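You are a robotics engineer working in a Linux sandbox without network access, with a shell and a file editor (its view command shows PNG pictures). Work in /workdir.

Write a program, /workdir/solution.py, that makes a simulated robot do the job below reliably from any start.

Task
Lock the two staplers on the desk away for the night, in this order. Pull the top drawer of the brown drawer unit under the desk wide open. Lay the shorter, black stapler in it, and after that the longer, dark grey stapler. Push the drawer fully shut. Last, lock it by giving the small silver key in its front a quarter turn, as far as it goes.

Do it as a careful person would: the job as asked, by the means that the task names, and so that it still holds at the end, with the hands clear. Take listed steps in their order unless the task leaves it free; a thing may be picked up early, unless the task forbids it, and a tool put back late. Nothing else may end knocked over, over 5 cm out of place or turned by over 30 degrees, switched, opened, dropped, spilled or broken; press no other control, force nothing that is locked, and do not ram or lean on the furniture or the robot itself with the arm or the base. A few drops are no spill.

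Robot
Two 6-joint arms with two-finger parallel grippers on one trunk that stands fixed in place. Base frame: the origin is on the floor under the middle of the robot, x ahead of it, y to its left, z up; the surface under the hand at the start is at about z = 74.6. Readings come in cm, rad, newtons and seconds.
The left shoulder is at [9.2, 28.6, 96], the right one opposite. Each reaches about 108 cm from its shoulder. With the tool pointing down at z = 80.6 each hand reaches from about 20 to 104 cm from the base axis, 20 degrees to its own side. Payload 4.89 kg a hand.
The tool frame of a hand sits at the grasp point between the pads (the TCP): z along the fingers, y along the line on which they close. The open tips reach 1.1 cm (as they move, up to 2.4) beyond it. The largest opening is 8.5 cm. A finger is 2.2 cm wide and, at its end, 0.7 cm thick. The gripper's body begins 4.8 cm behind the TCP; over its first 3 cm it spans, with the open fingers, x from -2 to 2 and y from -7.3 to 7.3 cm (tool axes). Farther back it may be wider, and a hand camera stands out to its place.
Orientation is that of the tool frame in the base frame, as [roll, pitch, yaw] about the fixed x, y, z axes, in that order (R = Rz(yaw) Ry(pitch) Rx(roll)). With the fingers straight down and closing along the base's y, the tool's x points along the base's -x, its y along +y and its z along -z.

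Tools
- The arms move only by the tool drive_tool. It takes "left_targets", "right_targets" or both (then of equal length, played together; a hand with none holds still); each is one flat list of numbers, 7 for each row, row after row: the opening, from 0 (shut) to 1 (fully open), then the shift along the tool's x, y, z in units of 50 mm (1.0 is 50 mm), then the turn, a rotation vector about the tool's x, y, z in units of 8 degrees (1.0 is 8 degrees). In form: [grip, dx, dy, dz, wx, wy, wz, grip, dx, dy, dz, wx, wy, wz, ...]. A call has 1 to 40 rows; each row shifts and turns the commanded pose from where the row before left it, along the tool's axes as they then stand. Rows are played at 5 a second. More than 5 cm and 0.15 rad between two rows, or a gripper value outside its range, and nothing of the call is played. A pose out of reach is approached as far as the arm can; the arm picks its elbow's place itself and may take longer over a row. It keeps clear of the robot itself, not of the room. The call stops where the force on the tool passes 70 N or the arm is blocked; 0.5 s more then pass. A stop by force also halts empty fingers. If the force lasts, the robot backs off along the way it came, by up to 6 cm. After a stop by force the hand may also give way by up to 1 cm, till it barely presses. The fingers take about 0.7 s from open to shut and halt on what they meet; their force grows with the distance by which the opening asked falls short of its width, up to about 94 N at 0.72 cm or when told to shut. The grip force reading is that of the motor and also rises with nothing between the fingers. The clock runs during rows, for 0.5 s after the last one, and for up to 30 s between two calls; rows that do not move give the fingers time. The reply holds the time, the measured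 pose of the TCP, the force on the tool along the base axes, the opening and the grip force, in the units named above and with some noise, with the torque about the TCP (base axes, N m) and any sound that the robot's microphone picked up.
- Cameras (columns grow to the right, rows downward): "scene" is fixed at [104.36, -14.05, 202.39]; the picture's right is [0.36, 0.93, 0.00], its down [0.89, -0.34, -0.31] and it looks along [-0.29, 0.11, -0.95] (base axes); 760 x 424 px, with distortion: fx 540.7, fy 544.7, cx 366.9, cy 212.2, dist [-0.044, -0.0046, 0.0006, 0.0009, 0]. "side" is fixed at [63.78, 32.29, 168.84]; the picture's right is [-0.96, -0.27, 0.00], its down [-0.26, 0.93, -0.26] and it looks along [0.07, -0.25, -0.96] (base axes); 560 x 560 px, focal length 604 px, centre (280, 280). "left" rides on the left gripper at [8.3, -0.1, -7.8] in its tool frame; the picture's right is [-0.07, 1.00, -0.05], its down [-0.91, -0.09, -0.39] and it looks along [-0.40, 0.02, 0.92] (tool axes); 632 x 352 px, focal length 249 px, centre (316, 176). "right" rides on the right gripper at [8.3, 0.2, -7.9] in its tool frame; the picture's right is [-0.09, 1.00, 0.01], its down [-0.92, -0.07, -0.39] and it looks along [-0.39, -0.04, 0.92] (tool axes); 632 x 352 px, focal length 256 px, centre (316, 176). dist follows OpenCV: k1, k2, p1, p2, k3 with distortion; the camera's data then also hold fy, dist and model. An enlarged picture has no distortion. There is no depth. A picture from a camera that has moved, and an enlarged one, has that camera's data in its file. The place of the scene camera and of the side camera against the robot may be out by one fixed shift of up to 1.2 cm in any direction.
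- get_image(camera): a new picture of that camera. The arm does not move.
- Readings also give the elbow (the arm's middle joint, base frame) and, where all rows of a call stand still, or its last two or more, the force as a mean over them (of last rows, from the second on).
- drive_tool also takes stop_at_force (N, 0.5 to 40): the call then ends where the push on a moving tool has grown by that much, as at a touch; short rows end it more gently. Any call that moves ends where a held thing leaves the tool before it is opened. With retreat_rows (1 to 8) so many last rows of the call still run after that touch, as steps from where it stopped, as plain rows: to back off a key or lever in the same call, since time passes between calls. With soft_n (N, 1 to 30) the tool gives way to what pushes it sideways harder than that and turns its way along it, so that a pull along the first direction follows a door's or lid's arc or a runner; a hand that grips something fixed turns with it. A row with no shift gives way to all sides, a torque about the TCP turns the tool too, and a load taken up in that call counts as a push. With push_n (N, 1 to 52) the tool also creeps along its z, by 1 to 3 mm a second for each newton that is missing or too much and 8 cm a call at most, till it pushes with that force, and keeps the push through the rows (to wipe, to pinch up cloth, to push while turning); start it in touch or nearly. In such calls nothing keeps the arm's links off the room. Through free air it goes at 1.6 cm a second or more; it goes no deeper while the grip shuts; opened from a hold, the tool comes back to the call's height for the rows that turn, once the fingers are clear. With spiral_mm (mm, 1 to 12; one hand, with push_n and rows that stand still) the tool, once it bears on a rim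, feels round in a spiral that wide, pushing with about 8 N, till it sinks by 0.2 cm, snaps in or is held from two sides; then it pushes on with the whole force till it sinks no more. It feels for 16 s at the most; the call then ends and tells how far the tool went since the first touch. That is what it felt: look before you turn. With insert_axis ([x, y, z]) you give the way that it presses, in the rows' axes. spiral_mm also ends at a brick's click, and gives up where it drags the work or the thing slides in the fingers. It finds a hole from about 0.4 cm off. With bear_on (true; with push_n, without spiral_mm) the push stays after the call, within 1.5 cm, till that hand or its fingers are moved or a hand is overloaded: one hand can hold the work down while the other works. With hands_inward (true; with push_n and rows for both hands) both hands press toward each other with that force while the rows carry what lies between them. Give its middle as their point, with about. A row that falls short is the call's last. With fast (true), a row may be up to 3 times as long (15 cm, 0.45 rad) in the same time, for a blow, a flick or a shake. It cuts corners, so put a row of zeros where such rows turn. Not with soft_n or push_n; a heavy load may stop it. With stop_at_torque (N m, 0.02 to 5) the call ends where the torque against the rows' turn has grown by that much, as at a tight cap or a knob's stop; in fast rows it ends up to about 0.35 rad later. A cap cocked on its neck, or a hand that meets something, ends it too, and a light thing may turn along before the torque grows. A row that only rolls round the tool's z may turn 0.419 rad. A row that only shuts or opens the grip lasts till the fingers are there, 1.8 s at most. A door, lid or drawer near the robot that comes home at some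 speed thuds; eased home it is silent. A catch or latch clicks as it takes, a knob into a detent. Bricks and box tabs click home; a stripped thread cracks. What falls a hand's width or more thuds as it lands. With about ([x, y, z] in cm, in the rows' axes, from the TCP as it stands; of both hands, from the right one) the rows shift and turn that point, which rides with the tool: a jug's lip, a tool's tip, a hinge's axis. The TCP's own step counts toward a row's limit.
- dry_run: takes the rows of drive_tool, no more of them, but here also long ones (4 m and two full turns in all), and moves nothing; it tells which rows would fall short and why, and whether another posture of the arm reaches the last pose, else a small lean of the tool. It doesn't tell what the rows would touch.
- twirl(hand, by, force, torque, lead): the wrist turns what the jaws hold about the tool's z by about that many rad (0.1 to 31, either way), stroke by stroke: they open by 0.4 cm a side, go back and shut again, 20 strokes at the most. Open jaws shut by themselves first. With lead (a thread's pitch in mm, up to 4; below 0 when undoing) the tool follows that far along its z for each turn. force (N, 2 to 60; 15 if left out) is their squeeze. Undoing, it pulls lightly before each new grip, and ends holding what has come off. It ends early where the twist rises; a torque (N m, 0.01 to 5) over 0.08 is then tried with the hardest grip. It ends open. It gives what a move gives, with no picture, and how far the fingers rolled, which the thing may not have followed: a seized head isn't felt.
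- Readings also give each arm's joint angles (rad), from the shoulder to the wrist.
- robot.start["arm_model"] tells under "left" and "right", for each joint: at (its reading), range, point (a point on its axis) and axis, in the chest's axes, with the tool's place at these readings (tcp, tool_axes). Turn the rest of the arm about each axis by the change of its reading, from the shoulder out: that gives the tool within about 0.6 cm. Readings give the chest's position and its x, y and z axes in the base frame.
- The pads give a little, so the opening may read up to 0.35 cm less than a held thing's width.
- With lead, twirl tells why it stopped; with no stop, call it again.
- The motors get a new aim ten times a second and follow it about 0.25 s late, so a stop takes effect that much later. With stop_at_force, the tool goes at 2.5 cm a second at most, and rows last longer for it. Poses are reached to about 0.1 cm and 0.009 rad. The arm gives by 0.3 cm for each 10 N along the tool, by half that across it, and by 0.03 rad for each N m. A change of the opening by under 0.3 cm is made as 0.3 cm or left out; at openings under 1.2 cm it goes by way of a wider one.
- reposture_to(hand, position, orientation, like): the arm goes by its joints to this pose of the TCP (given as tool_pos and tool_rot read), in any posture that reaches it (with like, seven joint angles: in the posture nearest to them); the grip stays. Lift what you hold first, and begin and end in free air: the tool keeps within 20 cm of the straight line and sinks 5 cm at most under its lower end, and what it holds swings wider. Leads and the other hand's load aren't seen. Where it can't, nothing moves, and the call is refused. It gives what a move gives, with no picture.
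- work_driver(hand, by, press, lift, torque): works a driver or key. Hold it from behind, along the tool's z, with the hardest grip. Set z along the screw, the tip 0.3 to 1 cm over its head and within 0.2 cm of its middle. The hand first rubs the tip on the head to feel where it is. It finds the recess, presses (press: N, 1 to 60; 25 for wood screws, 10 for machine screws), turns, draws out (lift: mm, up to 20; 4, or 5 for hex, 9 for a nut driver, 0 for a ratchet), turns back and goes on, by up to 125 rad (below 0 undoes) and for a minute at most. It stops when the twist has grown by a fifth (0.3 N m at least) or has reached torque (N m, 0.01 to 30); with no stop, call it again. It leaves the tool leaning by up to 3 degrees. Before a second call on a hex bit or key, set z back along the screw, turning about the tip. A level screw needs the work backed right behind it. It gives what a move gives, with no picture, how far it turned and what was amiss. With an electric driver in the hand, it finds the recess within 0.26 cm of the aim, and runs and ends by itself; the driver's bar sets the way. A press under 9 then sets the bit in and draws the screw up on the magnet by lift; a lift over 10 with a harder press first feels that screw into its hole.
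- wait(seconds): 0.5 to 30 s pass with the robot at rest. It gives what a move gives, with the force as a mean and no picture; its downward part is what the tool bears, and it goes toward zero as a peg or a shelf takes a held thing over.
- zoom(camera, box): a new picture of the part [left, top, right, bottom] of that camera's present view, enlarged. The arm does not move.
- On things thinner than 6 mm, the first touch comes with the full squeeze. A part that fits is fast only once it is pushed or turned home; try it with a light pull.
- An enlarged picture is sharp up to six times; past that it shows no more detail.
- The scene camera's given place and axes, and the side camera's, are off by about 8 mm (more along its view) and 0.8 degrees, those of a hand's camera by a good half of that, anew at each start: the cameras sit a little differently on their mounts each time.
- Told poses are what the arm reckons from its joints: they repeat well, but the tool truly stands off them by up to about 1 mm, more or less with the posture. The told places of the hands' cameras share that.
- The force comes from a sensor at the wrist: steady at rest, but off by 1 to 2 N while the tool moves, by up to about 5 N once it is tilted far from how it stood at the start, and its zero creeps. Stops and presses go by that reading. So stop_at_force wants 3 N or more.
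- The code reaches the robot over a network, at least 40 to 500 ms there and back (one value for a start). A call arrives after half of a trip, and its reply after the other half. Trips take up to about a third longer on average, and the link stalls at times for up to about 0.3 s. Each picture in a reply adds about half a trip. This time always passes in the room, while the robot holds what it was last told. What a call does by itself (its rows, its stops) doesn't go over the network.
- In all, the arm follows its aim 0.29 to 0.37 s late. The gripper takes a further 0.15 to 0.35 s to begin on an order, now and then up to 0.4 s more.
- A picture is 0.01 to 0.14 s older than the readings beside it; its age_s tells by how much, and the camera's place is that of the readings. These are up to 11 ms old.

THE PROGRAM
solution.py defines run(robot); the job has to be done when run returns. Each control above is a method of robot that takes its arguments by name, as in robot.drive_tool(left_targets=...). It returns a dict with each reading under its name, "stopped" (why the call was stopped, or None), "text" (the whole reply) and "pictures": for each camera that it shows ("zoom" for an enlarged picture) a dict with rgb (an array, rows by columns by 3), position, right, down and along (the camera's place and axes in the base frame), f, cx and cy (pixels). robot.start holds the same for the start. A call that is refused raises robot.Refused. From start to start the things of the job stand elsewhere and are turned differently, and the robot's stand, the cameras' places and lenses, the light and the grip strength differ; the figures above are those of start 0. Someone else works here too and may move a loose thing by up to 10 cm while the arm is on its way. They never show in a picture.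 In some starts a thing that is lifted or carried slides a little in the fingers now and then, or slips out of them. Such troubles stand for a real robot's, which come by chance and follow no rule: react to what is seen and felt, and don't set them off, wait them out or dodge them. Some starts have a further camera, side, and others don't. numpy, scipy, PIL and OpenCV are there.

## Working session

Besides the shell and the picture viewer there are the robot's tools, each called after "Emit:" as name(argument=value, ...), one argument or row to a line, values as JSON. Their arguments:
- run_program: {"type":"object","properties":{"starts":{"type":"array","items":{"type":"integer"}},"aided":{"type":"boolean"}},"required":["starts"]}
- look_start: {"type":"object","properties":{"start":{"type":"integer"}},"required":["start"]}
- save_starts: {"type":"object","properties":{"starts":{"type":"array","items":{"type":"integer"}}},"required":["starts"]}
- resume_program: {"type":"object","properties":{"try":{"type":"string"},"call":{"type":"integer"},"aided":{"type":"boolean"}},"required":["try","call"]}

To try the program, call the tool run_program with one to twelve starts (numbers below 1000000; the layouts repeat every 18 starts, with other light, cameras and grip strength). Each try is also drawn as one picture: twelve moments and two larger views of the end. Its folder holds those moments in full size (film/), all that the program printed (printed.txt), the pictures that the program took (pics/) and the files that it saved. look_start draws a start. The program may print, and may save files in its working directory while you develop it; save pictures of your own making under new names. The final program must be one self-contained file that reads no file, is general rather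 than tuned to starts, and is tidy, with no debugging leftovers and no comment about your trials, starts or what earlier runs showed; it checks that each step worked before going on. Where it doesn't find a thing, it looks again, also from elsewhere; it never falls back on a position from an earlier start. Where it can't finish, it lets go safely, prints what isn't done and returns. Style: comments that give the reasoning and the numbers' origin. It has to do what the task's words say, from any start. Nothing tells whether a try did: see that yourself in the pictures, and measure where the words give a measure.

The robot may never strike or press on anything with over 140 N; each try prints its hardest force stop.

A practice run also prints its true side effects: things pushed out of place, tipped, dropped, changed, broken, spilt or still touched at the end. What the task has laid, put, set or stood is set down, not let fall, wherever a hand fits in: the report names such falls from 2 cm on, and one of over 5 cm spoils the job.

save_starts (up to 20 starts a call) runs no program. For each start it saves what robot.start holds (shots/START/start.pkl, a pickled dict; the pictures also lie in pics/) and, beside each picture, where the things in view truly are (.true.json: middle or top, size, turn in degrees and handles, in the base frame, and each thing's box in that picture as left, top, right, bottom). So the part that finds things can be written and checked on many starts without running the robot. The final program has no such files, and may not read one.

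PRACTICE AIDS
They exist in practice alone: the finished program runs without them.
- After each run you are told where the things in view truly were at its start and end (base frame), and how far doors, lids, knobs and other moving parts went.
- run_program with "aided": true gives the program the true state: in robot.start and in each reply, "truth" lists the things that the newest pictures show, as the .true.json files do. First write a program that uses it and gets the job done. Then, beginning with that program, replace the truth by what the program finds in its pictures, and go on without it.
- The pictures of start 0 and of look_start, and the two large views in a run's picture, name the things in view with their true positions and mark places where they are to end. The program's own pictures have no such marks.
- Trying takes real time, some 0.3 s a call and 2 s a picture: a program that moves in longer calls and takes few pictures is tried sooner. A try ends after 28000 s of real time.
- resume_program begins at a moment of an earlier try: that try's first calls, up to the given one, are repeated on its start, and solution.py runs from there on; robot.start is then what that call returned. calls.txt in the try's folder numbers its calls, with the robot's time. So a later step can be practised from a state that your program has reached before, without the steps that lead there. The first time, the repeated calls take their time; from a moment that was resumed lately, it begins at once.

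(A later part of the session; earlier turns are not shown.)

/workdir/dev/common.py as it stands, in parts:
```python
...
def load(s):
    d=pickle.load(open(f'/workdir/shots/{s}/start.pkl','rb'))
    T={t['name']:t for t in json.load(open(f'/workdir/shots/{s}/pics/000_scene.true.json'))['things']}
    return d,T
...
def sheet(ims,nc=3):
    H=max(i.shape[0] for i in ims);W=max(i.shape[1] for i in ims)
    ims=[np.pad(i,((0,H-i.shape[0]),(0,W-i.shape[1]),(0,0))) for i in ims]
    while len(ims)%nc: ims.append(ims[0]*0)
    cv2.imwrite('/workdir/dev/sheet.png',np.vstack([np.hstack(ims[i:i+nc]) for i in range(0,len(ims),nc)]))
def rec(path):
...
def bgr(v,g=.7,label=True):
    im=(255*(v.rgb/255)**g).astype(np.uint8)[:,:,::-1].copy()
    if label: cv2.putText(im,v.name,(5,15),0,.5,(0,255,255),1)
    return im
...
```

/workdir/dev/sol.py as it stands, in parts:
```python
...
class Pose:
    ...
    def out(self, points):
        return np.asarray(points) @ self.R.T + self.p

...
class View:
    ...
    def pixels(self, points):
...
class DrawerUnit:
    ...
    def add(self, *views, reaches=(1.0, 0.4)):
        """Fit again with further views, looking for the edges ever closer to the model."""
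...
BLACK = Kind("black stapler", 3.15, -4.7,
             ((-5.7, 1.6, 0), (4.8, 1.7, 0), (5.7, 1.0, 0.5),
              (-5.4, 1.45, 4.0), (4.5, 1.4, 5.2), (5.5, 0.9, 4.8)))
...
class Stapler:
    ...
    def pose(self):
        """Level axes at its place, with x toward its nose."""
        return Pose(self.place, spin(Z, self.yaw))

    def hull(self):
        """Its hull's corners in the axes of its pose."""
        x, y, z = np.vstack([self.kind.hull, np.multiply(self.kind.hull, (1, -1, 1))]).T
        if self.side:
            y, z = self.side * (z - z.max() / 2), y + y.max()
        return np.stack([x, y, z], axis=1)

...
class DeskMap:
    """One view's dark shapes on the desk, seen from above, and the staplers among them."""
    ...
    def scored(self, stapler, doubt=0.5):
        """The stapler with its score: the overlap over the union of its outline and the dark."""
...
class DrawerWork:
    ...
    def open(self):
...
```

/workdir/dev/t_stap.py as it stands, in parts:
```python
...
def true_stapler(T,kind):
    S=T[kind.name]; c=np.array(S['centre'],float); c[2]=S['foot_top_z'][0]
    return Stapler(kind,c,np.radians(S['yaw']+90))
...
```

```bash
cd /workdir; ls runs runs/006_start1 runs/006_start1/film | head -60; cat dev/common.py; cat dev/sh.py; cat dev/t_plan.py; python3 - <<'E'
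import json,glob
names=set()
for f in glob.glob('/workdir/shots/*/pics/*.true.json'):
    d=json.load(open(f))
    for x in (d if isinstance(d,list) else d.get('things',d.get('truth',[]))): names.add(x['name'])
print(names)
E
```

```text
runs:
003_start0
004_start0
005_start6
006_start1

runs/006_start1:
calls.txt
film
film.png
log.txt
pics
pics.pkl
printed.txt
solution.py

runs/006_start1/film:
00_0s.png
01_12s.png
02_26s.png
03_47s.png
04_76s.png
05_97s.png
06_111s.png
07_134s.png
08_165s.png
09_200s.png
10_222s.png
11_254s.png
import pickle,json,sys,numpy as np,glob,os,cv2
np.set_printoptions(precision=2,suppress=True,linewidth=200)
def starts(): return sorted(int(x) for x in os.listdir('/workdir/shots'))
def load(s):
    d=pickle.load(open(f'/workdir/shots/{s}/start.pkl','rb'))
    T={t['name']:t for t in json.load(open(f'/workdir/shots/{s}/pics/000_scene.true.json'))['things']}
    return d,T
def frame(T):
    """origin top handle (z=desk top); a out of drawer, u left"""
    D=T['top drawer'];K=T['drawer key']
    ax=np.array(D['axis'],float); ax/=np.linalg.norm(ax)
    h=np.array(D['handles'][0])-ax*D['now']
    u=np.array([ax[1],-ax[0],0])
    return h,ax,u
def project(p,X):
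    X=np.asarray(X,float)-p['position']
    z=X@p['along']; x=X@p['right']/z; y=X@p['down']/z
    if 'dist' in p and p['dist'] is not None:
        k1,k2,p1,p2,k3=p['dist']; r2=np.minimum(x*x+y*y,1.5); k=1+k1*r2+k2*r2**2+k3*r2**3
        x,y=x*k+2*p1*x*y+p2*(r2+2*x*x),y*k+p1*(r2+2*y*y)+2*p2*x*y
    uv=np.stack([p['cx']+p['f']*x,p['cy']+p.get('fy',p['f'])*y],-1)
    uv[z<=0]=-1e4
    return uv
def ortho(p,G):
    uv=project(p,G).astype(np.float32)-0.5
    H,W=p['rgb'].shape[:2]
    ok=(uv[...,0]>=0)&(uv[...,0]<=W-1)&(uv[...,1]>=0)&(uv[...,1]<=H-1)
    return cv2.remap(p['rgb'],uv[...,0],uv[...,1],cv2.INTER_LINEAR),ok
def true_frame(T):
    import sol
    D=T['top drawer']; K=T['drawer key']
    # the axis has two digits only: the lock's offset from the handle adds to it
    h,ax,u=frame(T); return sol.Pose(h,sol.spin(sol.Z,sol.heading(ax)))
def run_views(path,start,names=None,skip=()):
    import sol
    d,_=load(start); arms=[sol.Arm(d,h) for h in('left','right')]; out=[]
    for p in pickle.load(open(path+'/pics.pkl','rb')):
        if names and p['name'] not in names: continue
        for a in arms: a.read(p['read'])
        v=sol.View(p,arms); v.name=p['name']; v.T=p['T']; out.append(v)
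    return out
def draw_unit(U,v,warm,op,reach=.4):
    im=(255*(v.rgb/255)**.6).astype(np.uint8)[:,:,::-1].copy(); e,parts=U.edges(v,op); P=U.place(e[:,0],parts,op)
    for p in v.pixels(P[v.shows(P)]): cv2.circle(im,tuple(np.round(p).astype(int)),1,(0,0,255),-1)
    for p in U.match(v,warm,op,reach)['pixels']: cv2.circle(im,tuple(np.round(p).astype(int)),1,(0,255,0),-1)
    return im
def sheet(ims,nc=3):
    H=max(i.shape[0] for i in ims);W=max(i.shape[1] for i in ims)
    ims=[np.pad(i,((0,H-i.shape[0]),(0,W-i.shape[1]),(0,0))) for i in ims]
    while len(ims)%nc: ims.append(ims[0]*0)
    cv2.imwrite('/workdir/dev/sheet.png',np.vstack([np.hstack(ims[i:i+nc]) for i in range(0,len(ims),nc)]))
def rec(path):
    import sol
    P,d=pickle.load(open(glob.glob('/workdir/runs/%s*'%path)[0]+'/pics.pkl','rb')); arms=[sol.Arm(d,h) for h in('left','right')]; out=[]
    for p in P:
        for a in arms: a.read(p['read'])
        v=sol.View(p,arms); v.name=p['name']; v.T=p['T']; v.cam=p['cam']; v.u=u=p['unit']; v.known=p['known']; v.read=p['read']
        if u:
            v.F=sol.Pose(u['origin'],sol.spin(sol.Z,u['yaw']))
            if v.cam=='left': v.correct(u['mount'])
        out.append(v)
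    return out
def bgr(v,g=.7,label=True):
    im=(255*(v.rgb/255)**g).astype(np.uint8)[:,:,::-1].copy()
    if label: cv2.putText(im,v.name,(5,15),0,.5,(0,255,255),1)
    return im
def fitto(im,H=352,W=632):
    k=min(H/im.shape[0],W/im.shape[1]); return im if k==1 else cv2.resize(im,None,fx=k,fy=k,interpolation=cv2.INTER_AREA)
from common import *
V=rec(sys.argv[1]); sel=sys.argv[3:]
sheet([fitto(bgr(v)) for i,v in enumerate(V) if not sel or str(i) in sel or any(s in v.name for s in sel if not s.isdigit())],int(sys.argv[2]))
from t_stap import *
class Fake:
    Refused=RuntimeError
    def __init__(s,d): s.start=d
def setup(s):
    d,T=load(s);F=true_frame(T);F.p[2]=T['black stapler']['foot_top_z'][0]-DESK_TOP
    b=Body(Fake(d)); b.room.unit=DrawerUnit(F.out([.1,.35,0]),heading(F.R[:,0])); b.room.staplers={k:true_stapler(T,k) for k in(BLACK,GREY)}; b.log=[]
    def put(arm,q): arm.q=q; arm.tool=arm.poses(q)[0]
    def travel(arm,goal):
        t=time.time(); r=b.room.route(arm,goal); put(arm,goal)
        if len(r)>2 or time.time()-t>1: b.log.append('[route %d %.1fs]'%(len(r),time.time()-t))
    b.travel=travel; b.put=put
    return b,DrawerWork(b),StaplerWork(b)
def slide(b,D,goal):
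    arm=D.arm; t=time.time(); st=D.handle_style(goal); b.log.append('%s %.1fs'%(st,time.time()-t)); arm.width=3
    assert b.go(arm,[D.handle_pose(st,D.unit.opening).back(f) for f in(12,8,4.5)],st[4])
    D.unit.openings=[goal]; b.put(arm,arm.solve([D.handle_pose(st,goal).back(4.5)],st[4])[0])
def stow(b,S,k):
    for i in range(2):
        S.park(S.left);S.park(S.right);s=b.room.staplers[k]; t=time.time(); tr=S.into_drawer(s) or S.along_desk(s)
        if not tr: raise Trouble('no plan %s %s'%(k.name,S.frame.into(s.place)))
        a=tr.arm; b.log.append('%s:%s l%.0f o%.1f s%.0f v%s ->%s %.1fs'%(k.name[0],a.side[0],np.arcsin(abs(tr.hold.R[0,2]))/DEG,tr.opening,tr.hold.p[0],[int(S.frame.into(v)[1].round()) for v in tr.vias],S.frame.into(tr.target.p)[:2].round().astype(int),time.time()-t))
        S.park(S.right if a is S.left else S.left); a.width=tr.opening; assert b.go(a,[(s.pose@tr.hold).back(11)])
        e=tr.target@tr.hold; e.p[2]=s.place[2]+tr.hold.p[2]+11; q=a.solve([e])
        if q is None: raise Trouble('rise')
        b.put(a,q[0]); del b.room.staplers[k]
        if a is S.left: S.stowed[k]=tr.target; return
        b.room.staplers[k]=replace(s,place=tr.target.p,yaw=heading(tr.target.R[:,0]))
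    raise Trouble('relay twice')
def whole(b,D,S):
    S.park(S.right); assert b.go(D.arm,D.viewpoints(3)); slide(b,D,35); stow(b,S,BLACK); stow(b,S,GREY); slide(b,D,0)
    st=D.key_style(); b.log.append('key%s'%(st,)); D.arm.width=3.6
    for a,o in((90,5),(45,5),(0,5),(90,5)): assert b.go(D.arm,[D.key_pose(st,a*DEG,o)],st[2])
    D.leave()
if __name__=='__main__':
    for s in [int(a) for a in sys.argv[1:]] or range(18):
        b,D,S=setup(s)
        try: whole(b,D,S)
        except Trouble as e: b.log.append('TROUBLE %s'%e)
        print(s,*b.log,flush=True)
{'invoice top sheet', 'delivery note', 'grey stapler lever', 'black stapler lever', 'top drawer', 'grey stapler magazine', 'order form top sheet', 'grey stapler release button', 'order form bottom sheet', 'grey stapler', 'drawer key', 'black stapler release button', 'grey stapler tray', 'invoice bottom sheet', 'black stapler tray', 'black stapler', 'black stapler magazine'}
```

Emit:
run_program(
  starts=[60,61,69,63,58,71],
  aided=true,
)

```text
start 60: the program ran to its end; ended at 781 s after 400 calls; force stops 0; side effects: none; picture: runs/007_start60/film.png
truly, at the start (base frame, cm): top drawer middle [118.1, 6.9, 49.1], slid to 0.0 (shut 0.0, open 35.0); black stapler middle [90.5, -13.1, 76.0], turned -89.0 degrees; grey stapler middle [59.1, -34.9, 76.0], turned 121.0 degrees; drawer key middle [95.3, 8.5, 57.3], turned to 0.0 degrees (shut 0.0, open 90.0); grey stapler release button middle [65.1, -31.3, 75.9], slid to -0.0 (shut 0.0, open 0.3); grey stapler lever middle [58.4, -35.3, 78.8], turned to -0.0 degrees (shut 0.0, open 10.0); black stapler release button middle [84.5, -13.2, 75.9], slid to -0.0 (shut 0.0, open 0.3); black stapler lever middle [91.0, -13.1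, 78.6], turned to -0.0 degrees (shut 0.0, open 12.0); black stapler magazine middle [90.2, -13.1, 77.6], turned to 0.0 degrees (shut 0.0, open 8.0); black stapler tray middle [91.7, -13.1, 77.1], slid to 0.02 (shut 0.0, open 8.2)
truly, at the end (base frame, cm): top drawer middle [93.9, 32.3, 49.1], slid to 35.0 (shut 0.0, open 35.0); black stapler middle [90.5, -13.1, 76.0], turned -89.0 degrees; top desk drawer top [94.8, 31.2, 46.4], turned -136.0 degrees; grey stapler middle [59.1, -34.9, 76.0], turned 121.0 degrees; drawer key middle [71.1, 33.8, 57.3], turned to 0.0 degrees (shut 0.0, open 90.0); black stapler release button middle [84.5, -13.2, 75.9], slid to -0.0 (shut 0.0, open 0.3); black stapler lever middle [91.0, -13.1, 78.6], turned to -0.0 degrees (shut 0.0, open 12.0); black stapler magazine middle [90.2, -13.1, 77.6], turned to 0.0 degrees (shut 0.0, open 8.0); black stapler tray middle [91.7, -13.1, 77.1], slid to 0.02 (shut 0.0, open 8.2); grey stapler release button middle [65.1, -31.3, 75.9], slid to -0.0 (shut 0.0, open 0.3); letter scale tare button middle [33.6, -93.4, 76.3], slid to -0.0 (shut 0.0, open 0.2); binder clip middle [27.1, -99.0, 75.2], turned -116.0 degrees; grey stapler lever middle [58.4, -35.3, 78.8], turned to -0.0 degrees (shut 0.0, open 10.0); letter scale middle [43.5, -95.8, 75.3], turned -136.0 degrees; pen middle [19.9, -105.9, 74.9], turned -128.0 degrees; marker pen middle [21.2, -110.2, 75.3], turned -140.0 degrees
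truly, parts that move: top drawer slides from 0 (shut) to 350 (open) mm: 0 at the start, 0 to 350 on the way, 350 at the end; drawer key turns from 0 (shut) to 90 (open) degrees: 0 at the start, 0 to 0 on the way, 0 at the end; grey stapler release button slides from 0 (shut) to 3 (open) mm: -0 at the start, -0 to -0 on the way, -0 at the end; grey stapler lever turns from 0 (shut) to 10 (open) degrees: -0 at the start, -0 to -0 on the way, -0 at the end; black stapler release button slides from 0 (shut) to 3 (open) mm: -0 at the start, -0 to -0 on the way, -0 at the end; black stapler lever turns from 0 (shut) to 12 (open) degrees: -0 at the start, -0 to -0 on the way, -0 at the end; black stapler magazine turns from 0 (shut) to 8 (open) degrees: 0 at the start, 0 to 0 on the way, 0 at the end; black stapler tray slides from 0 (shut) to 82 (open) mm: 0.2 at the start, 0.2 to 0.2 on the way, 0.2 at the end
Trying to lay in the black stapler: the black stapler could not be gripped.
Trying to lay in the black stapler: the black stapler could not be gripped.
Trying to lay in the black stapler: the black stapler could not be gripped.
Trying to lay in the black stapler: the black stapler could not be gripped.
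Trying to lay in the black stapler: the black stapler could not be gripped.
Trying to lay in the black stapler: the black stapler could not be gripped.
Not done: lay in the black stapler; lay in the grey stapler; push the drawer shut; lock it; draw the hand back.

start 61: the program ran to its end; ended at 230 s after 91 calls; force stops 0; side effects: none; picture: runs/007_start61/film.png
truly, at the start (base frame, cm): top drawer middle [113.0, -3.2, 48.7], slid to 0.0 (shut 0.0, open 35.0); black stapler middle [77.4, -34.2, 75.6], turned -144.0 degrees; grey stapler middle [54.4, -41.1, 75.6], turned -149.0 degrees; drawer key middle [90.4, 0.4, 57.0], turned to 0.0 degrees (shut 0.0, open 90.0); grey stapler release button middle [50.9, -35.0, 75.6], slid to -0.0 (shut 0.0, open 0.3); grey stapler magazine middle [54.3, -40.8, 77.2], turned to 0.0 degrees (shut 0.0, open 6.0); grey stapler lever middle [54.8, -41.7, 78.4], turned to -0.0 degrees (shut 0.0, open 10.0); black stapler magazine middle [77.2, -34.0, 77.2], turned to 0.0 degrees (shut 0.0, open 8.0); black stapler lever middle [77.6, -34.6, 78.2], turned to -0.0 degrees (shut 0.0, open 12.0)
truly, at the end (base frame, cm): top drawer middle [113.0, -3.1, 48.7], slid to 0.01 (shut 0.0, open 35.0); black stapler middle [117.9, -2.5, 47.6], turned -141.0 degrees; grey stapler middle [108.2, -6.1, 47.6], turned -141.0 degrees; drawer key middle [90.3, 0.3, 56.9], turned to 90.0 degrees (shut 0.0, open 90.0); letter scale tare button middle [20.1, -95.8, 75.9], slid to -0.0 (shut 0.0, open 0.2); binder clip middle [13.2, -100.8, 74.8], turned -121.0 degrees; letter scale middle [29.8, -99.1, 74.9], turned -141.0 degrees; pen middle [5.4, -107.1, 74.6], turned -133.0 degrees; delivery note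 middle [45.1, -86.2, 74.1], its own corners [[43.2, -73.5, 74.1], [32.5, -83.7, 74.1], [47.0, -98.9, 74.1], [57.7, -88.7, 74.1]], 100% lying open; marker pen middle [6.4, -111.5, 74.9], turned -145.0 degrees; crumpled paper ball middle [26.3, -114.8, 76.0], turned -141.0 degrees
truly, parts that move: top drawer slides from 0 (shut) to 350 (open) mm: 0 at the start, 0 to 350 on the way, 0.1 at the end; drawer key turns from 0 (shut) to 90 (open) degrees: 0 at the start, 0 to 90 on the way, 90 at the end; grey stapler release button slides from 0 (shut) to 3 (open) mm: -0 at the start, -0 to -0 on the way, -0 at the end; grey stapler magazine turns from 0 (shut) to 6 (open) degrees: 0 at the start, 0 to 0 on the way, 0 at the end; grey stapler lever turns from 0 (shut) to 10 (open) degrees: -0 at the start, -0 to -0 on the way, -0 at the end; black stapler magazine turns from 0 (shut) to 8 (open) degrees: 0 at the start, 0 to 0 on the way, 0 at the end; black stapler lever turns from 0 (shut) to 12 (open) degrees: -0 at the start, -0 to -0 on the way, -0 at the end; middle drawer slides from 0 (shut) to 350 (open) mm: 0 at the start, 0 to 0 on the way, 0 at the end
Done: both staplers lie in the top drawer, which is shut and locked.

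start 69: the program ran to its end; ended at 298 s after 157 calls; force stops 0; side effects: none; picture: runs/007_start69/film.png
truly, at the start (base frame, cm): top drawer middle [59.7, 87.7, 50.3], slid to 0.0 (shut 0.0, open 35.0); black stapler middle [57.1, 50.9, 77.3], turned 0.0 degrees; grey stapler middle [58.1, 18.3, 77.3], turned -114.0 degrees; drawer key middle [44.2, 70.9, 58.6], turned to 0.0 degrees (shut 0.0, open 90.0); black stapler lever middle [57.1, 51.4, 79.8], turned to -0.0 degrees (shut 0.0, open 12.0); black stapler magazine middle [57.1, 50.6, 78.8], turned to 0.0 degrees (shut 0.0, open 8.0); black stapler tray middle [57.1, 52.1, 78.3], slid to 0.02 (shut 0.0, open 8.2); black stapler release button middle [57.2, 44.9, 77.2], slid to -0.0 (shut 0.0, open 0.3); grey stapler lever middle [58.8, 18.0, 80.0], turned to -0.0 degrees (shut 0.0, open 10.0); grey stapler release button middle [51.7, 21.1, 77.2], slid to -0.0 (shut 0.0, open 0.3); order form bottom sheet middle [88.6, 4.6, 75.7], its own corners [[77.8, 11.5, 75.7], [78.4, -3.3, 75.7], [99.4, -2.4, 75.7], [98.8, 12.4, 75.7]], 100% lying open
truly, at the end (base frame, cm): top drawer middle [24.8, 84.7, 50.3], slid to 35.0 (shut 0.0, open 35.0); black stapler middle [24.2, 89.3, 49.3], turned 99.0 degrees; top desk drawer top [26.2, 84.7, 47.7], turned -85.0 degrees; grey stapler middle [25.1, 81.7, 49.7], turned 86.0 degrees; drawer key middle [9.4, 67.9, 58.6], turned to 0.0 degrees (shut 0.0, open 90.0)
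truly, parts that move: top drawer slides from 0 (shut) to 350 (open) mm: 0 at the start, 0 to 350 on the way, 350 at the end; drawer key turns from 0 (shut) to 90 (open) degrees: 0 at the start, 0 to 0 on the way, 0 at the end; black stapler lever turns from 0 (shut) to 12 (open) degrees: -0 at the start, -0 to 0.1 on the way, -0 at the end; black stapler magazine turns from 0 (shut) to 8 (open) degrees: 0 at the start, 0 to 0.1 on the way, 0 at the end; black stapler tray slides from 0 (shut) to 82 (open) mm: 0.2 at the start, 0.1 to 0.2 on the way, 0.1 at the end; black stapler release button slides from 0 (shut) to 3 (open) mm: -0 at the start, -0 to -0 on the way, -0 at the end; grey stapler lever turns from 0 (shut) to 10 (open) degrees: -0 at the start, -0 to -0 on the way, -0 at the end; grey stapler release button slides from 0 (shut) to 3 (open) mm: -0 at the start, -0 to -0 on the way, -0 at the end
Trying to lay in the grey stapler: the left hand did not arrive: stopped in row 4 (left hand): the held thing left the tool; the commanded pose is now the measured one.
Trying to lay in the grey stapler: the grey stapler is not seen on the desk.
Trying to lay in the grey stapler: the grey stapler is not seen on the desk.
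Trying to lay in the grey stapler: the grey stapler is not seen on the desk.
Trying to lay in the grey stapler: the grey stapler is not seen on the desk.
Trying to lay in the grey stapler: the grey stapler is not seen on the desk.
Not done: lay in the grey stapler; push the drawer shut; lock it; draw the hand back.

start 63: the program ran to its end; ended at 288 s after 151 calls; force stops 0; side effects: none; picture: runs/007_start63/film.png
truly, at the start (base frame, cm): top drawer middle [76.3, 80.5, 49.9], slid to 0.0 (shut 0.0, open 35.0); black stapler middle [73.1, 50.2, 76.8], turned -9.0 degrees; grey stapler middle [63.4, 13.2, 76.8], turned -142.0 degrees; drawer key middle [58.7, 65.9, 58.1], turned to 0.0 degrees (shut 0.0, open 90.0); grey stapler lever middle [63.9, 12.6, 79.6], turned to -0.0 degrees (shut 0.0, open 10.0); grey stapler release button middle [59.1, 18.7, 76.8], slid to -0.0 (shut 0.0, open 0.3); black stapler lever middle [73.2, 50.6, 79.4], turned to -0.0 degrees (shut 0.0, open 12.0)
truly, at the end (base frame, cm): top drawer middle [76.3, 80.5, 49.9], slid to 0.0 (shut 0.0, open 35.0); black stapler middle [75.4, 85.1, 48.8], turned -57.0 degrees; grey stapler middle [75.3, 74.9, 48.8], turned -92.0 degrees; drawer key middle [58.7, 65.8, 58.1], turned to 90.0 degrees (shut 0.0, open 90.0); lock bar middle [61.7, 63.6, 37.5], slid to 0.47 (shut 0.0, open 0.6); grey stapler lever middle [76.1, 74.9, 51.6], turned to -0.0 degrees (shut 0.0, open 10.0); black stapler lever middle [74.5, 82.6, 48.8], turned to -0.0 degrees (shut 0.0, open 12.0); black stapler tray middle [74.1, 84.2, 48.8], slid to 0.02 (shut 0.0, open 8.2); black stapler magazine middle [75.5, 83.5, 48.8], turned to 0.0 degrees (shut 0.0, open 8.0); middle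 drawer middle [76.3, 80.5, 34.9], slid to 0.0 (shut 0.0, open 35.0)
truly, parts that move: top drawer slides from 0 (shut) to 350 (open) mm: 0 at the start, 0 to 350 on the way, 0 at the end; drawer key turns from 0 (shut) to 90 (open) degrees: 0 at the start, 0 to 90 on the way, 90 at the end; grey stapler lever turns from 0 (shut) to 10 (open) degrees: -0 at the start, -0 to 1.8 on the way, -0 at the end; grey stapler release button slides from 0 (shut) to 3 (open) mm: -0 at the start, -0 to -0 on the way, -0 at the end; black stapler lever turns from 0 (shut) to 12 (open) degrees: -0 at the start, -0 to -0 on the way, -0 at the end; middle drawer slides from 0 (shut) to 350 (open) mm: 0 at the start, 0 to 0 on the way, 0 at the end; black stapler release button slides from 0 (shut) to 3 (open) mm: -0 at the start, -0 to -0 on the way, -0 at the end; black stapler tray slides from 0 (shut) to 82 (open) mm: 0.1 at the start, -0 to 0.2 on the way, 0.2 at the end
Trying to lay in the black stapler: the left hand did not arrive: stopped in row 11 (left hand): the held thing left the tool; the commanded pose is now the measured one.
Trying to lay in the black stapler: the left hand did not arrive: stopped in row 2 (left hand): the held thing left the tool; the commanded pose is now the measured one.
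Trying to lay in the grey stapler: the left hand did not arrive: stopped in row 3 (left hand): the held thing left the tool; the commanded pose is now the measured one.
Done: both staplers lie in the top drawer, which is shut and locked.

start 58: the program ran to its end; ended at 221 s after 110 calls; force stops 0; side effects: none; picture: runs/007_start58/film.png
truly, at the start (base frame, cm): top drawer middle [76.1, 81.9, 50.4], slid to 0.0 (shut 0.0, open 35.0); black stapler middle [78.5, 33.9, 77.3], turned 81.0 degrees; grey stapler middle [67.3, 21.2, 77.3], turned -151.0 degrees; drawer key middle [57.9, 68.1, 58.6], turned to 0.0 degrees (shut 0.0, open 90.0); grey stapler lever middle [67.7, 20.6, 80.1], turned to -0.0 degrees (shut 0.0, open 10.0); grey stapler release button middle [63.9, 27.3, 77.3], slid to -0.0 (shut 0.0, open 0.3); black stapler lever middle [78.0, 34.0, 79.9], turned to -0.0 degrees (shut 0.0, open 12.0); black stapler tray middle [77.3, 34.1, 78.4], slid to 0.02 (shut 0.0, open 8.2); black stapler magazine middle [78.8, 33.8, 78.9], turned to 0.0 degrees (shut 0.0, open 8.0)
truly, at the end (base frame, cm): top drawer middle [76.1, 81.9, 50.4], slid to 0.01 (shut 0.0, open 35.0); black stapler middle [75.9, 86.6, 49.4], turned -60.0 degrees; grey stapler middle [74.7, 76.2, 49.3], turned -95.0 degrees; drawer key middle [57.9, 68.1, 58.6], turned to 90.0 degrees (shut 0.0, open 90.0); grey stapler release button middle [67.8, 76.9, 49.3], slid to -0.0 (shut 0.0, open 0.3); grey stapler lever middle [75.5, 76.1, 52.1], turned to -0.0 degrees (shut 0.0, open 10.0); black stapler lever middle [74.9, 84.2, 49.3], turned to -0.0 degrees (shut 0.0, open 12.0); black stapler tray middle [74.5, 85.8, 49.4], slid to 0.02 (shut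 0.0, open 8.2); letter scale tare button middle [78.4, -49.2, 77.6], slid to -0.0 (shut 0.0, open 0.2); binder clip middle [77.2, -57.7, 76.6], turned -75.0 degrees; black stapler magazine middle [75.8, 85.0, 49.3], turned to 0.0 degrees (shut 0.0, open 8.0)
truly, parts that move: top drawer slides from 0 (shut) to 350 (open) mm: 0 at the start, 0 to 350 on the way, 0.1 at the end; drawer key turns from 0 (shut) to 90 (open) degrees: 0 at the start, 0 to 90 on the way, 90 at the end; grey stapler lever turns from 0 (shut) to 10 (open) degrees: -0 at the start, -0 to -0 on the way, -0 at the end; grey stapler release button slides from 0 (shut) to 3 (open) mm: -0 at the start, -0 to -0 on the way, -0 at the end; black stapler lever turns from 0 (shut) to 12 (open) degrees: -0 at the start, -0 to 3.3 on the way, -0 at the end; black stapler tray slides from 0 (shut) to 82 (open) mm: 0.2 at the start, 0.1 to 0.2 on the way, 0.2 at the end; black stapler magazine turns from 0 (shut) to 8 (open) degrees: 0 at the start, 0 to 3.3 on the way, 0 at the end; letter scale tare button slides from 0 (shut) to 2 (open) mm: -0 at the start, -0 to -0 on the way, -0 at the end
Trying to lay in the black stapler: the left hand did not arrive: stopped in row 7 (left hand): the held thing left the tool; the commanded pose is now the measured one.
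Done: both staplers lie in the top drawer, which is shut and locked.

start 71: the program ran to its end; ended at 275 s after 118 calls; force stops 0; side effects: none; picture: runs/007_start71/film.png
truly, at the start (base frame, cm): top drawer middle [113.7, 25.2, 50.2], slid to 0.0 (shut 0.0, open 35.0); black stapler middle [68.7, -33.1, 77.2], turned -35.0 degrees; grey stapler middle [62.4, -46.4, 77.2], turned 141.0 degrees; drawer key middle [90.9, 23.5, 58.5], turned to 0.0 degrees (shut 0.0, open 90.0); black stapler lever middle [69.0, -32.8, 79.7], turned to -0.0 degrees (shut 0.0, open 12.0); black stapler tray middle [69.4, -32.2, 78.2], slid to 0.02 (shut 0.0, open 8.2); black stapler magazine middle [68.5, -33.4, 78.7], turned to 0.0 degrees (shut 0.0, open 8.0); grey stapler release button middle [66.8, -40.9, 77.1], slid to -0.0 (shut 0.0, open 0.3); grey stapler lever middle [62.0, -47.0, 79.9], turned to -0.0 degrees (shut 0.0, open 10.0); grey stapler magazine middle [62.7, -46.1, 78.7], turned to 0.0 degrees (shut 0.0, open 6.0); grey stapler tray middle [61.7, -47.3, 78.2], slid to 0.02 (shut 0.0, open 8.2)
truly, at the end (base frame, cm): top drawer middle [113.7, 25.2, 50.2], slid to 0.0 (shut 0.0, open 35.0); black stapler middle [116.2, 28.9, 49.2], turned 52.0 degrees; grey stapler middle [109.9, 21.1, 49.2], turned -128.0 degrees; drawer key middle [90.9, 23.5, 58.4], turned to 90.0 degrees (shut 0.0, open 90.0); letter scale tare button middle [44.5, -86.2, 77.5], slid to -0.0 (shut 0.0, open 0.2); binder clip middle [38.9, -92.7, 76.4], turned -108.0 degrees; letter scale middle [54.7, -87.2, 76.5], turned -128.0 degrees; pen middle [32.8, -100.5, 76.0], turned -120.0 degrees; marker pen middle [34.7, -104.6, 76.5], turned -132.0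 degrees; delivery note middle [66.6, -71.1, 75.6], its own corners [[61.9, -59.2, 75.6], [53.8, -71.6, 75.6], [71.4, -83.1, 75.6], [79.5, -70.7, 75.6]], 100% lying open
truly, parts that move: top drawer slides from 0 (shut) to 350 (open) mm: 0 at the start, 0 to 350 on the way, 0 at the end; drawer key turns from 0 (shut) to 90 (open) degrees: 0 at the start, 0 to 90 on the way, 90 at the end; black stapler lever turns from 0 (shut) to 12 (open) degrees: -0 at the start, -0 to -0 on the way, -0 at the end; black stapler tray slides from 0 (shut) to 82 (open) mm: 0.2 at the start, 0.2 to 0.2 on the way, 0.2 at the end; black stapler magazine turns from 0 (shut) to 8 (open) degrees: 0 at the start, 0 to 0 on the way, 0 at the end; grey stapler release button slides from 0 (shut) to 3 (open) mm: -0 at the start, -0 to -0 on the way, -0 at the end; grey stapler lever turns from 0 (shut) to 10 (open) degrees: -0 at the start, -0 to 0.3 on the way, -0 at the end; grey stapler magazine turns from 0 (shut) to 6 (open) degrees: 0 at the start, 0 to 0.3 on the way, 0 at the end
Done: both staplers lie in the top drawer, which is shut and locked.
```

```bash
cd /workdir; for s in 69 63 58; do echo == $s; grep -E "take|carry|seen" runs/007_start$s/log.txt | grep -v "   pic" | sed -e 's/stow\.//; s/  */ /g; s/\[ /[/g' | cut -c1-190 | head -48; done
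```

```text
== 69
 seen black 0.89 [-13.09 36.02] -95 err [-0.46 0.51] 0; grey 0.89 [-11.93 68.91] 149 err [0.74 -0.45] -2;
 seen black 0.92 [-14.51 36.01] -96 err [-0.09 0.04] -1; grey 0.75 [-13.12 69.24] 149 old err [0.74 -0.45] -2;
63.5 take.move l 12 p [-14.64 36.15 29.14] F [0.4 0.3 0.2] M [-0.05 0.07 0. ] w 8.51 
67.6 take.move l 13 p [-14.48 35.97 23.12] F [0.3 0.1 -0.4] M [0. 0.05 0.01] w 8.51 
70.4 take.grip l 1 p [-14.49 35.97 23.15] F [0.3 0.7 0.9] M [-0.11 0.02 0.01] w 3.2 
71.7 carry.reach.move l 2 p [-14.5 35.99 26.08] F [-0.6 0.2 -1.4] M [-0.05 -0.08 -0.02] w 3.2 
76.2 carry.reach.move l 17 p [-11.05 3. 26.17] F [0.1 -0. -1.6] M [0.01 0.03 0.01] w 3.2 
79.9 carry.reach.move l 14 p [14.91 -5.01 26.06] F [-0.1 0.6 -1.2] M [-0.1 -0. -0.01] w 3.2 
83.4 carry.reach.move l 13 p [14.89 -5. 0.05] F [0.2 -0. -1.2] M [-0.01 0.03 0. ] w 3.2 
89.8 carry.set_down.move l 31 p [14.83 -5.06 -4.84] F [-0.3 0.5 1. ] M [-0.07 -0.08 0.01] w 3.2 stopped in row 27 (left hand): the force on the tool changed by as much as was asked; the comm
91.5 carry.set_down.grip l 1 p [14.83 -5.06 -4.83] F [-0.3 0.1 0.1] M [-0.02 -0.02 0. ] w 5.7 
95.7 carry.set_down.reach.move l 16 p [14.89 -4.96 34. ] F [0.3 -0.3 -0.7] M [0.03 0.06 -0.01] w 5.7 
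 seen grey 0.92 [-13.05 68.58] 151 err [0.36 0.1 ] 0;
112.0 take.move l 12 p [-13.2 68.54 29.15] F [0.1 -0.3 -0.1] M [0.05 0.02 0.02] w 8.51 
116.1 take.move l 13 p [-12.97 68.69 23.04] F [0. 0.3 0. ] M [-0.05 0. 0.01] w 8.51 
118.7 take.grip l 1 p [-12.97 68.68 23.07] F [2. -0.3 0.4] M [-0. 0.11 0.02] w 3.9 
120.0 carry.reach.move l 2 p [-13. 68.53 26.07] F [-0.1 -0.2 -2.7] M [0. 0.01 0.01] w 3.9 
127.5 carry.reach.move l 33 p [-11.31 2.99 26.11] F [0.4 0.7 -2.1] M [-0.11 0.07 0.01] w 3.9 
131.3 carry.reach.move l 14 p [14.91 5.01 26.25] F [-0.3 0. -1.5] M [-0.01 -0.03 -0.01] w 3.9 
132.9 carry.reach.move l 14 p [14.88 4.97 19.15] F [0.2 -0.2 -0.1] M [0.02 0.03 0. ] w 2.85 stopped in row 4 (left hand): the held thing left the tool; the commanded pose is now the measured
134.6 carry.set_down.grip l 1 p [14.88 4.97 19.16] F [0.2 -0. 0.2] M [0.01 0.04 0.01] w 6.37 
136.8 carry.set_down.reach.move l 6 p [14.88 4.92 34.05] F [0.2 -0.2 -0.5] M [0.03 0.04 0. ] w 6.37 
 seen
 seen
 seen
 seen
 seen
 seen
 seen
 seen
 seen
 seen
 seen
 seen
 seen
 seen
 seen
 seen
 seen
 seen
 seen
 seen
 seen
 seen
 seen
 seen
 seen
 seen
== 63
 seen black 0.89 [-20.02 30.67] 81 err [-1.42 -0.54] 177; grey 0.91 [-12.87 68.99] 131 err [2.32 -0.84] 0;
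 seen black 0.95 [-18.82 29.98] 84 err [-0.24 -0.03] -180; grey 0.75 [-11.77 69.47] 131 old err [2.32 -0.84] 0;
51.7 take.move l 11 p [-18.85 29.95 29.14] F [-0.2 0.4 0.1] M [-0.07 -0.04 0.02] w 8.51 
55.2 take.move l 13 p [-18.82 29.95 23.17] F [0.1 0.1 0.2] M [-0.02 -0.01 0.03] w 8.51 
57.5 take.grip l 1 p [-18.81 29.95 23.18] F [0.4 0.2 1.1] M [-0.01 0.02 0.03] w 3.16 
58.7 carry.reach.move l 2 p [-18.8 29.97 26.04] F [0.1 -0.4 -1.5] M [0.05 -0.01 0.01] w 3.16 
61.4 carry.reach.move l 15 p [-13.15 10.67 26.16] F [-0.1 0.4 0. ] M [-0.07 -0.02 0.01] w 2.13 stopped in row 11 (left hand): the held thing left the tool; the commanded pose is now the meas
63.0 carry.set_down.grip l 1 p [-13.14 10.63 26.14] F [-0.4 -0.1 0.3] M [-0.02 -0.06 0.01] w 5.71 
64.5 carry.set_down.reach.move l 4 p [-13.13 10.67 34.13] F [-0.1 -0.8 -0.5] M [0.11 -0.01 0.02] w 5.71 
 seen black SIDE 0.92 [-11.37 14.86] -131 err [-0.38 -1.16] 138; grey 0.90 [-11.81 69.33] 129 err [2.25 -0.72] -2;
 seen black SIDE 0.83 [-10.88 15.57] -131 err [0.32 -1.65] 138; grey 0.75 [-11.81 69.33] 129 old err [2.25 -0.72] -2;
78.0 take.move l 11 p [-8.33 19.67 28.34] F [0.1 -0.4 -0.1] M [0.04 0. 0.03] w 8.51 
81.3 take.move l 12 p [-8.39 19.54 22.49] F [0.2 -0.5 0. ] M [0.07 0.02 0.02] w 8.51 
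83.4 take.grip l 1 p [-8.39 19.55 22.52] F [0.2 0.1 1.1] M [0.1 -0.07 0. ] w 4.03 
84.7 carry.reach.move l 2 p [-8.33 19.6 25.37] F [0.3 -0.4 -0.3] M [0.05 0.03 0.01] w 2.16 stopped in row 2 (left hand): the held thing left the tool; the commanded pose is now the measured 
86.2 carry.set_down.grip l 1 p [-8.33 19.59 25.36] F [0.2 -0.5 -0.7] M [0.06 0.02 0. ] w 5.63 
87.8 carry.set_down.reach.move l 4 p [-8.31 19.59 33.39] F [0.1 -0.1 -0.5] M [-0. 0.01 0.02] w 5.63 
 seen black SIDE 0.81 [-11.46 15.81] -126 err [0.78 -1.17] 143; grey 0.89 [-11.83 69.39] 128 err [2.31 -0.74] -2;
 seen black SIDE 0.81 [-10.86 15.54] -133 err [0.5 -1.77] 136; grey 0.75 [-11.83 69.39] 128 old err [2.31 -0.74] -2;
 seen black SIDE 0.82 [-11.23 15.89] -124 err [0.86 -1.4 ] 145; grey 0.75 [-11.83 69.39] 128 old err [2.31 -0.74] -2;
 seen black SIDE 0.82 [-11. 15.45] -133 err [0.41 -1.63] 136; grey 0.75 [-11.83 69.39] 128 old err [2.31 -0.74] -2;
 seen black SIDE 0.83 [-11.39 15.68] -126 err [0.64 -1.23] 143; grey 0.75 [-11.83 69.39] 128 old err [2.31 -0.74] -2;
 seen black SIDE 0.82 [-11.62 15.56] -124 err [0.52 -1.01] 145; grey 0.75 [-11.83 69.39] 128 old err [2.31 -0.74] -2;
123.3 take.move l 10 p [-8.35 19.01 28.37] F [-0.3 -0.2 0.4] M [0.02 -0.03 0.02] w 8.51 
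126.6 take.move l 12 p [-8.41 18.99 22.34] F [-0.4 -0.1 0.3] M [0. -0.07 0.02] w 8.51 
128.7 take.grip l 1 p [-8.42 18.99 22.38] F [-1. -0. 1.] M [0. -0.07 0.01] w 4.09 
129.8 carry.reach.move l 2 p [-8.32 19.12 25.37] F [-0.2 -0.2 -1.8] M [0.08 -0.09 0. ] w 4.09 
132.0 carry.reach.move l 7 p [-10.82 7.68 25.48] F [-0.1 0.4 -0.9] M [-0.02 -0.01 0.02] w 4.09 
135.7 carry.reach.move l 15 p [9.95 -4.37 25.34] F [-0.6 -0.3 -1.3] M [0.04 -0.04 0.02] w 4.09 
139.0 carry.reach.move l 13 p [9.99 -4.21 -0.59] F [-0.3 -0.1 -1.1] M [0.01 0.01 0.02] w 4.09 
142.1 carry.set_down.move l 32 p [9.92 -4.2 -2.54] F [-0.3 -0.3 -1.3] M [0.04 0.02 0.02] w 4.09 stopped in row 12 (left hand): the force on the tool changed by as much as was asked; the comm
145.9 carry.set_down.move l 22 p [9.89 -4.19 -5.11] F [-0.6 -0.2 0.9] M [0.05 0.05 0.02] w 4.03 stopped in row 16 (left hand): the force on the tool changed by as much as was asked; the comm
147.2 carry.set_down.grip l 1 p [9.9 -4.18 -5.12] F [0. -0.5 0.3] M [0.06 0. 0.03] w 5.68 
151.2 carry.set_down.reach.move l 16 p [9.87 -4.32 33.5 ] F [0.1 -0.3 -0.2] M [0.02 0.03 0.01] w 5.68 
 seen grey 0.91 [-11.31 67.44] 132 err [0.48 0.13] 1;
166.0 take.move l 11 p [-11.32 67.37 29.17] F [-0.4 0.4 0.3] M [-0.08 -0.05 0.03] w 8.48 
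169.5 take.move l 13 p [-11.35 67.42 23. ] F [-0.6 -0.5 0.1] M [0.06 -0.09 0.03] w 8.48 
171.8 take.grip l 1 p [-11.32 67.42 23.02] F [1.1 -0.8 0.6] M [0.09 0.02 0.01] w 3.92 
172.9 carry.reach.move l 2 p [-11.32 67.41 26.1 ] F [-0.5 -0.2 -0.9] M [0.03 -0.06 -0.02] w 3.67 
174.6 carry.reach.move l 33 p [-11.24 62.12 26.33] F [1.1 0.2 2.3] M [0.05 -0.08 0. ] w 2.88 stopped in row 3 (left hand): the held thing left the tool; the commanded pose is now the measure
176.1 carry.set_down.grip l 1 p [-11.28 62.18 26.23] F [-0.6 0.2 0.3] M [-0.04 -0.08 0.01] w 6.36 
177.6 carry.set_down.reach.move l 4 p [-11.32 62.16 34.18] F [-0.2 -0.4 -0.6] M [0.07 -0.03 0. ] w 6.36 
 seen grey 0.91 [-12.34 63.3 ] 134 err [0.67 -0.03] -1;
 seen grey 0.92 [-12.28 63.23] 134 err [0.57 -0.02] -1;
192.8 take.move l 10 p [-12.33 63.26 29.05] F [-0.2 -0.6 0.1] M [0.07 -0.05 0.03] w 8.51 
196.1 take.move l 12 p [-12.31 63.2 23.07] F [-0.5 -0.9 0.3] M [0.11 -0.07 0.02] w 8.51 
198.3 take.grip l 1 p [-12.3 63.19 23.1 ] F [-0.6 -0.5 0.1] M [0.04 -0.1 0.01] w 3.92 
199.4 carry.reach.move l 2 p [-12.31 63.28 26.07] F [-0.3 -0.6 -2.4] M [0.1 -0.04 -0.01] w 3.92 
== 58
 seen black 0.89 [-27.68 47.78] -5 err [0.04 1.42] -1; grey 0.89 [-18. 61.09] 125 err [1. -0.43] 0;
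 seen black 0.94 [-27.51 46.98] -4 err [0.15 0.1 ] -0; grey 0.84 [-18.4 61.75] 117 err [1.38 -0.07] -8;
51.3 take.move l 14 p [-27.65 46.9 29.07] F [-0.6 -0.9 0.3] M [0.12 -0.08 0. ] w 8.51 
54.6 take.move l 12 p [-27.46 46.99 23.13] F [-0.8 -0.4 -0.2] M [0.04 -0.1 0. ] w 8.51 
56.4 take.grip l 1 p [-27.44 46.99 23.14] F [-0.2 -0.4 0.1] M [0.06 -0.04 0. ] w 3.15 
57.9 carry.reach.move l 4 p [-27.57 47.08 31.08] F [-0.3 -0.7 -2.3] M [0.1 -0.04 -0.01] w 3.15 
59.8 carry.reach.move l 24 p [-23.01 35.08 31.1 ] F [-1.4 -0.7 -0.5] M [0.1 -0.19 -0.01] w 2.13 stopped in row 7 (left hand): the held thing left the tool; the commanded pose is now the meas
61.1 carry.set_down.grip l 1 p [-23. 35.05 31.1 ] F [-1. -0.8 -0.5] M [0.09 -0.13 -0.01] w 5.64 
62.2 carry.set_down.reach.move l 2 p [-22.97 35.06 34.11] F [0.2 -1. -0.5] M [0.14 0.02 -0.01] w 5.64 
 seen black 0.87 [-22.57 29.57] -11 err [-1.46 1.19] 144; grey 0.92 [-16.98 60.08] 124 err [-0.79 -0.3 ] -0;
 seen black SIDE 0.92 [-24.1 30.61] -11 err [-0.52 -0.41] 143; grey 0.75 [-16.98 60.08] 124 old err [-0.79 -0.3 ] -0;
 seen black SIDE 0.93 [-24.22 30.6 ] -11 err [-0.4 -0.45] 144; grey 0.75 [-16.98 60.08] 124 old err [-0.79 -0.3 ] -0;
85.3 take.move l 11 p [-28.65 32.12 28.31] F [-0.2 -0.7 0.4] M [0.11 -0.03 0. ] w 8.51 
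88.6 take.move l 12 p [-28.79 32.11 22.51] F [-1. -0.6 -0.1] M [0.09 -0.13 0. ] w 8.51 
90.4 take.grip l 1 p [-28.79 32.11 22.53] F [-1.1 -0.5 0.5] M [0.13 -0.13 0. ] w 4.2 
91.5 carry.reach.move l 2 p [-28.75 32.21 25.34] F [-0.5 -0.7 -1.9] M [0.1 -0.02 -0.01] w 4.2 
95.4 carry.reach.move l 16 p [-15.48 4.02 25.4 ] F [-0.2 -0.6 -1.1] M [0.1 0.04 -0.01] w 4.2 
98.9 carry.reach.move l 14 p [10.07 -4.11 25.37] F [-0.9 -0.9 -1.4] M [0.14 -0.08 0. ] w 4.2 
102.2 carry.reach.move l 13 p [10.08 -4.37 -0.64] F [-1. -0.7 -1.5] M [0.13 -0.07 0. ] w 4.2 
108.0 carry.set_down.move l 31 p [10.03 -4.36 -5.49] F [-0.5 -1.3 0.3] M [0.19 -0. 0. ] w 4.2 stopped in row 27 (left hand): the force on the tool changed by as much as was asked; the comman
109.3 carry.set_down.grip l 1 p [10.03 -4.36 -5.49] F [-0.6 -1.1 0. ] M [0.16 -0.08 0. ] w 5.64 
113.2 carry.set_down.reach.move l 16 p [10.04 -4.32 33.43] F [-1.1 -0.7 -1.2] M [0.09 -0.15 -0.01] w 5.64 
 seen grey 0.91 [-17.75 60.85] 124 err [0.28 -0.1 ] -0;
124.9 take.move l 11 p [-17.72 60.78 29.22] F [-0.9 -1.6 -0.5] M [0.24 -0.12 0. ] w 8.51 
128.3 take.move l 13 p [-17.75 60.79 23.04] F [-0.4 -0.3 0. ] M [0.07 -0.05 0. ] w 8.51 
130.3 take.grip l 1 p [-17.74 60.79 23.06] F [0. -0.2 1.7] M [-0.17 -0.35 0.03] w 3.91 
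131.4 carry.reach.move l 2 p [-17.83 60.81 26.12] F [-0.6 -1.1 -2.2] M [0.14 -0.09 -0.03] w 3.91 
138.1 carry.reach.move l 30 p [-11.02 3.01 26.17] F [-1.8 -0.5 -2.2] M [0.07 -0.24 -0.01] w 3.91 
141.4 carry.reach.move l 13 p [14.75 4.96 26.05] F [-0.9 -0.7 -2.1] M [0.09 -0.14 -0.02] w 3.91 
144.7 carry.reach.move l 13 p [14.71 5.08 0.09] F [-0.8 -0.8 -1. ] M [0.12 -0.11 0. ] w 3.91 
150.7 carry.set_down.move l 31 p [14.7 5.14 -4.91] F [-0.4 -0.2 -2. ] M [0.04 -0.06 -0.01] w 3.91 stopped in row 27 (left hand): the force on the tool changed by as much as was asked; the co
152.2 carry.set_down.grip l 1 p [14.72 5.12 -4.89] F [-0.9 -0.3 0. ] M [0.04 -0.12 -0.01] w 6.4 
156.1 carry.set_down.reach.move l 16 p [14.83 5.19 34.15] F [-0.9 -0.6 -0.8] M [0.09 -0.13 -0.03] w 6.4 
```

```bash
cd /workdir; grep -E "stow|seen" runs/007_start60/log.txt | sed -e 's/stow\.//; s/  */ /g; s/\[ /[/g' | cut -c1-170 | head -24
```

```text
 seen black 0.92 [-16.95 33.57] -131 err [0.36 -1.21] 2; grey 0.89 [-11.71 71.89] 80 err [0.7 1.87] 2;
56.7 park.overhead.go.travel l 16 p [19.09 -4.97 48.08] F [2. 0.8 1.8] M [-0.07 0.1 0.06] w 2.94 
58.8 park.overhead.go.travel l 5 p [14.99 10.01 45.34] F [-0.1 -0. -0.2] M [0.02 -0.03 0. ] w 2.94 
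60.1 park.overhead.go.travel r 1 p [-16.42 124.96 45.31] F [-0.5 0.3 -0.2] M [-0.03 -0.07 0.01] w 8.53 
62.1 grip l 1 p [14.99 10.04 45.37] F [-0.6 -0.4 0. ] M [0.05 -0.1 0. ] w 8.53 
65.6 go.travel l 12 p [-12.11 39.36 33.07] F [1.4 1.6 2.6] M [-0.03 -0. 0.04] w 8.53 
 pic 13 _look2.look left
 seen black 0.82 [-15.54 33.8 ] -131 err [-0.67 -0.11] 1; grey 0.75 [-11.65 72.09] 79 old err [0.7 1.87] 2;
69.6 take.move l 10 p [-12.32 37.53 28.5 ] F [1.3 2.1 1.4] M [-0.18 0.06 0.06] w 8.53 
 pic 14 take.still_there left
73.9 take.move l 12 p [-14.29 35.29 23.37] F [1.3 1.4 2.5] M [-0.04 0.01 0.04] w 8.53 
 pic 15 take.still_there left
76.7 take.reach.move l 5 p [-10.49 39.38 32.9 ] F [1.5 1. 1.9] M [-0. 0.04 0. ] w 8.53 
 pic 16 _look2.look left
 seen black 0.84 [-15.74 33.56] -133 err [-0.35 -0.09] 0; grey 0.75 [-11.65 72.09] 79 old err [0.7 1.87] 2;
81.1 take.move l 11 p [-12.39 37.28 28.63] F [1.9 1.5 3.1] M [-0.03 0.06 0.02] w 8.53 
 pic 17 take.still_there left
85.5 take.move l 13 p [-14.45 34.99 23.36] F [1.6 1.9 2.6] M [-0.1 0.03 0.05] w 8.53 
 pic 18 take.still_there left
88.3 take.reach.move l 5 p [-10.65 39.15 32.77] F [1.2 1.9 1.3] M [-0.16 0.05 0.07] w 8.53 
 pic 19 _look2.look left
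 seen black 0.84 [-15.46 33.71] -133 err [-0.65 0.01] 0; grey 0.75 [-11.65 72.09] 79 old err [0.7 1.87] 2;
92.4 take.move l 10 p [-12.09 37.49 28.56] F [2.2 1.6 2.2] M [-0.07 0.13 0.01] w 8.53 
 pic 20 take.still_there left
```

```bash
cd /workdir/dev; cat t_stap.py | head -40; cat > t1.py <<'E'
from t_stap import *
V=rec('007_start60'); ims=[]
for i in (13,14,15):
    v=V[i]; M=DeskMap(v,v.F); s=true_stapler(v.T,BLACK); print(M.scored(s,.05).score)
    im=bgr(v); 
    for p in v.pixels(s.pose.out(s.hull())): cv2.circle(im,tuple(p.astype(int)),2,(0,0,255),-1)
    ims.append(im); ims.append(np.dstack([M.seen*100+M.dark*155]*3).astype(np.uint8)[:,:632])
sheet(ims,2)
E
python3 t1.py
```

```text
from common import *
import sol,time
from sol import *
def true_stapler(T,kind):
    S=T[kind.name]; c=np.array(S['centre'],float); c[2]=S['foot_top_z'][0]
    return Stapler(kind,c,np.radians(S['yaw']+90))
def err(s,T):
    t=true_stapler(T,s.kind); e=t.pose.into(s.place)
    return '%s%s %.2f (%.1f,%.1f,%.0f)'%(s.kind.name[0],'SIDE' if s.side else '',s.score,e[0],e[1],wrap(s.yaw-t.yaw)/DEG)
def mapim(M,v,S=()):
    x,y=np.mgrid[:M.dark.shape[0],:M.dark.shape[1]]*M.CELL; G=M.frame.out(np.stack([x,y,0*x],-1)+M.corner); px=v.pixels(G).astype(np.float32)
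    im=cv2.remap(v.rgb.astype(np.uint8)[:,:,::-1].copy(),px[...,0],px[...,1],cv2.INTER_LINEAR); im[~M.seen]=im[~M.seen]//2+np.array([0,0,60],np.uint8)
    cs,_=cv2.findContours(M.dark.astype(np.uint8),cv2.RETR_LIST,cv2.CHAIN_APPROX_NONE); cv2.drawContours(im,cs,-1,(0,255,255),1)
    for s in S:
        r=M.frame.into(s.pose.out(s.hull()))-M.corner-M.eye; c=(M.eye-r*M.eye[2]/r[:,2:])[:,:2]/M.CELL
        cv2.polylines(im,[cv2.convexHull((16*c[:,::-1]).astype(np.int32))],True,(0,0,255) if s.kind is BLACK else (0,255,0),1,shift=4)
    return im
if __name__=='__main__':
    ims=[]
    for s in [int(a) for a in sys.argv[1:]] or starts():
        d,T=load(s);F=true_frame(T);F.p[2]=T['black stapler']['foot_top_z'][0]-DESK_TOP;arms=[Arm(d,h) for h in('left','right')]; A=[];o=[];t=time.time()
        for c in('scene','side','left','right'):
            v=View(d['pictures'][c],arms);M=DeskMap(v,F);C=M.candidates(BLACK)+M.candidates(GREY); A+=C; S=likeliest(C); o.append(c[:2]+': '+' '.join(err(x,T) for x in S)); ims.append(mapim(M,v,S))
        print(s,'ALL',*[err(x,T) for x in likeliest(A)],'||',' | '.join(o),'%.1fs'%(time.time()-t))
    if sys.argv[1:]: sheet(ims,2)
0.767097966728281
0.7494780793319415
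0.4960324783170327
```

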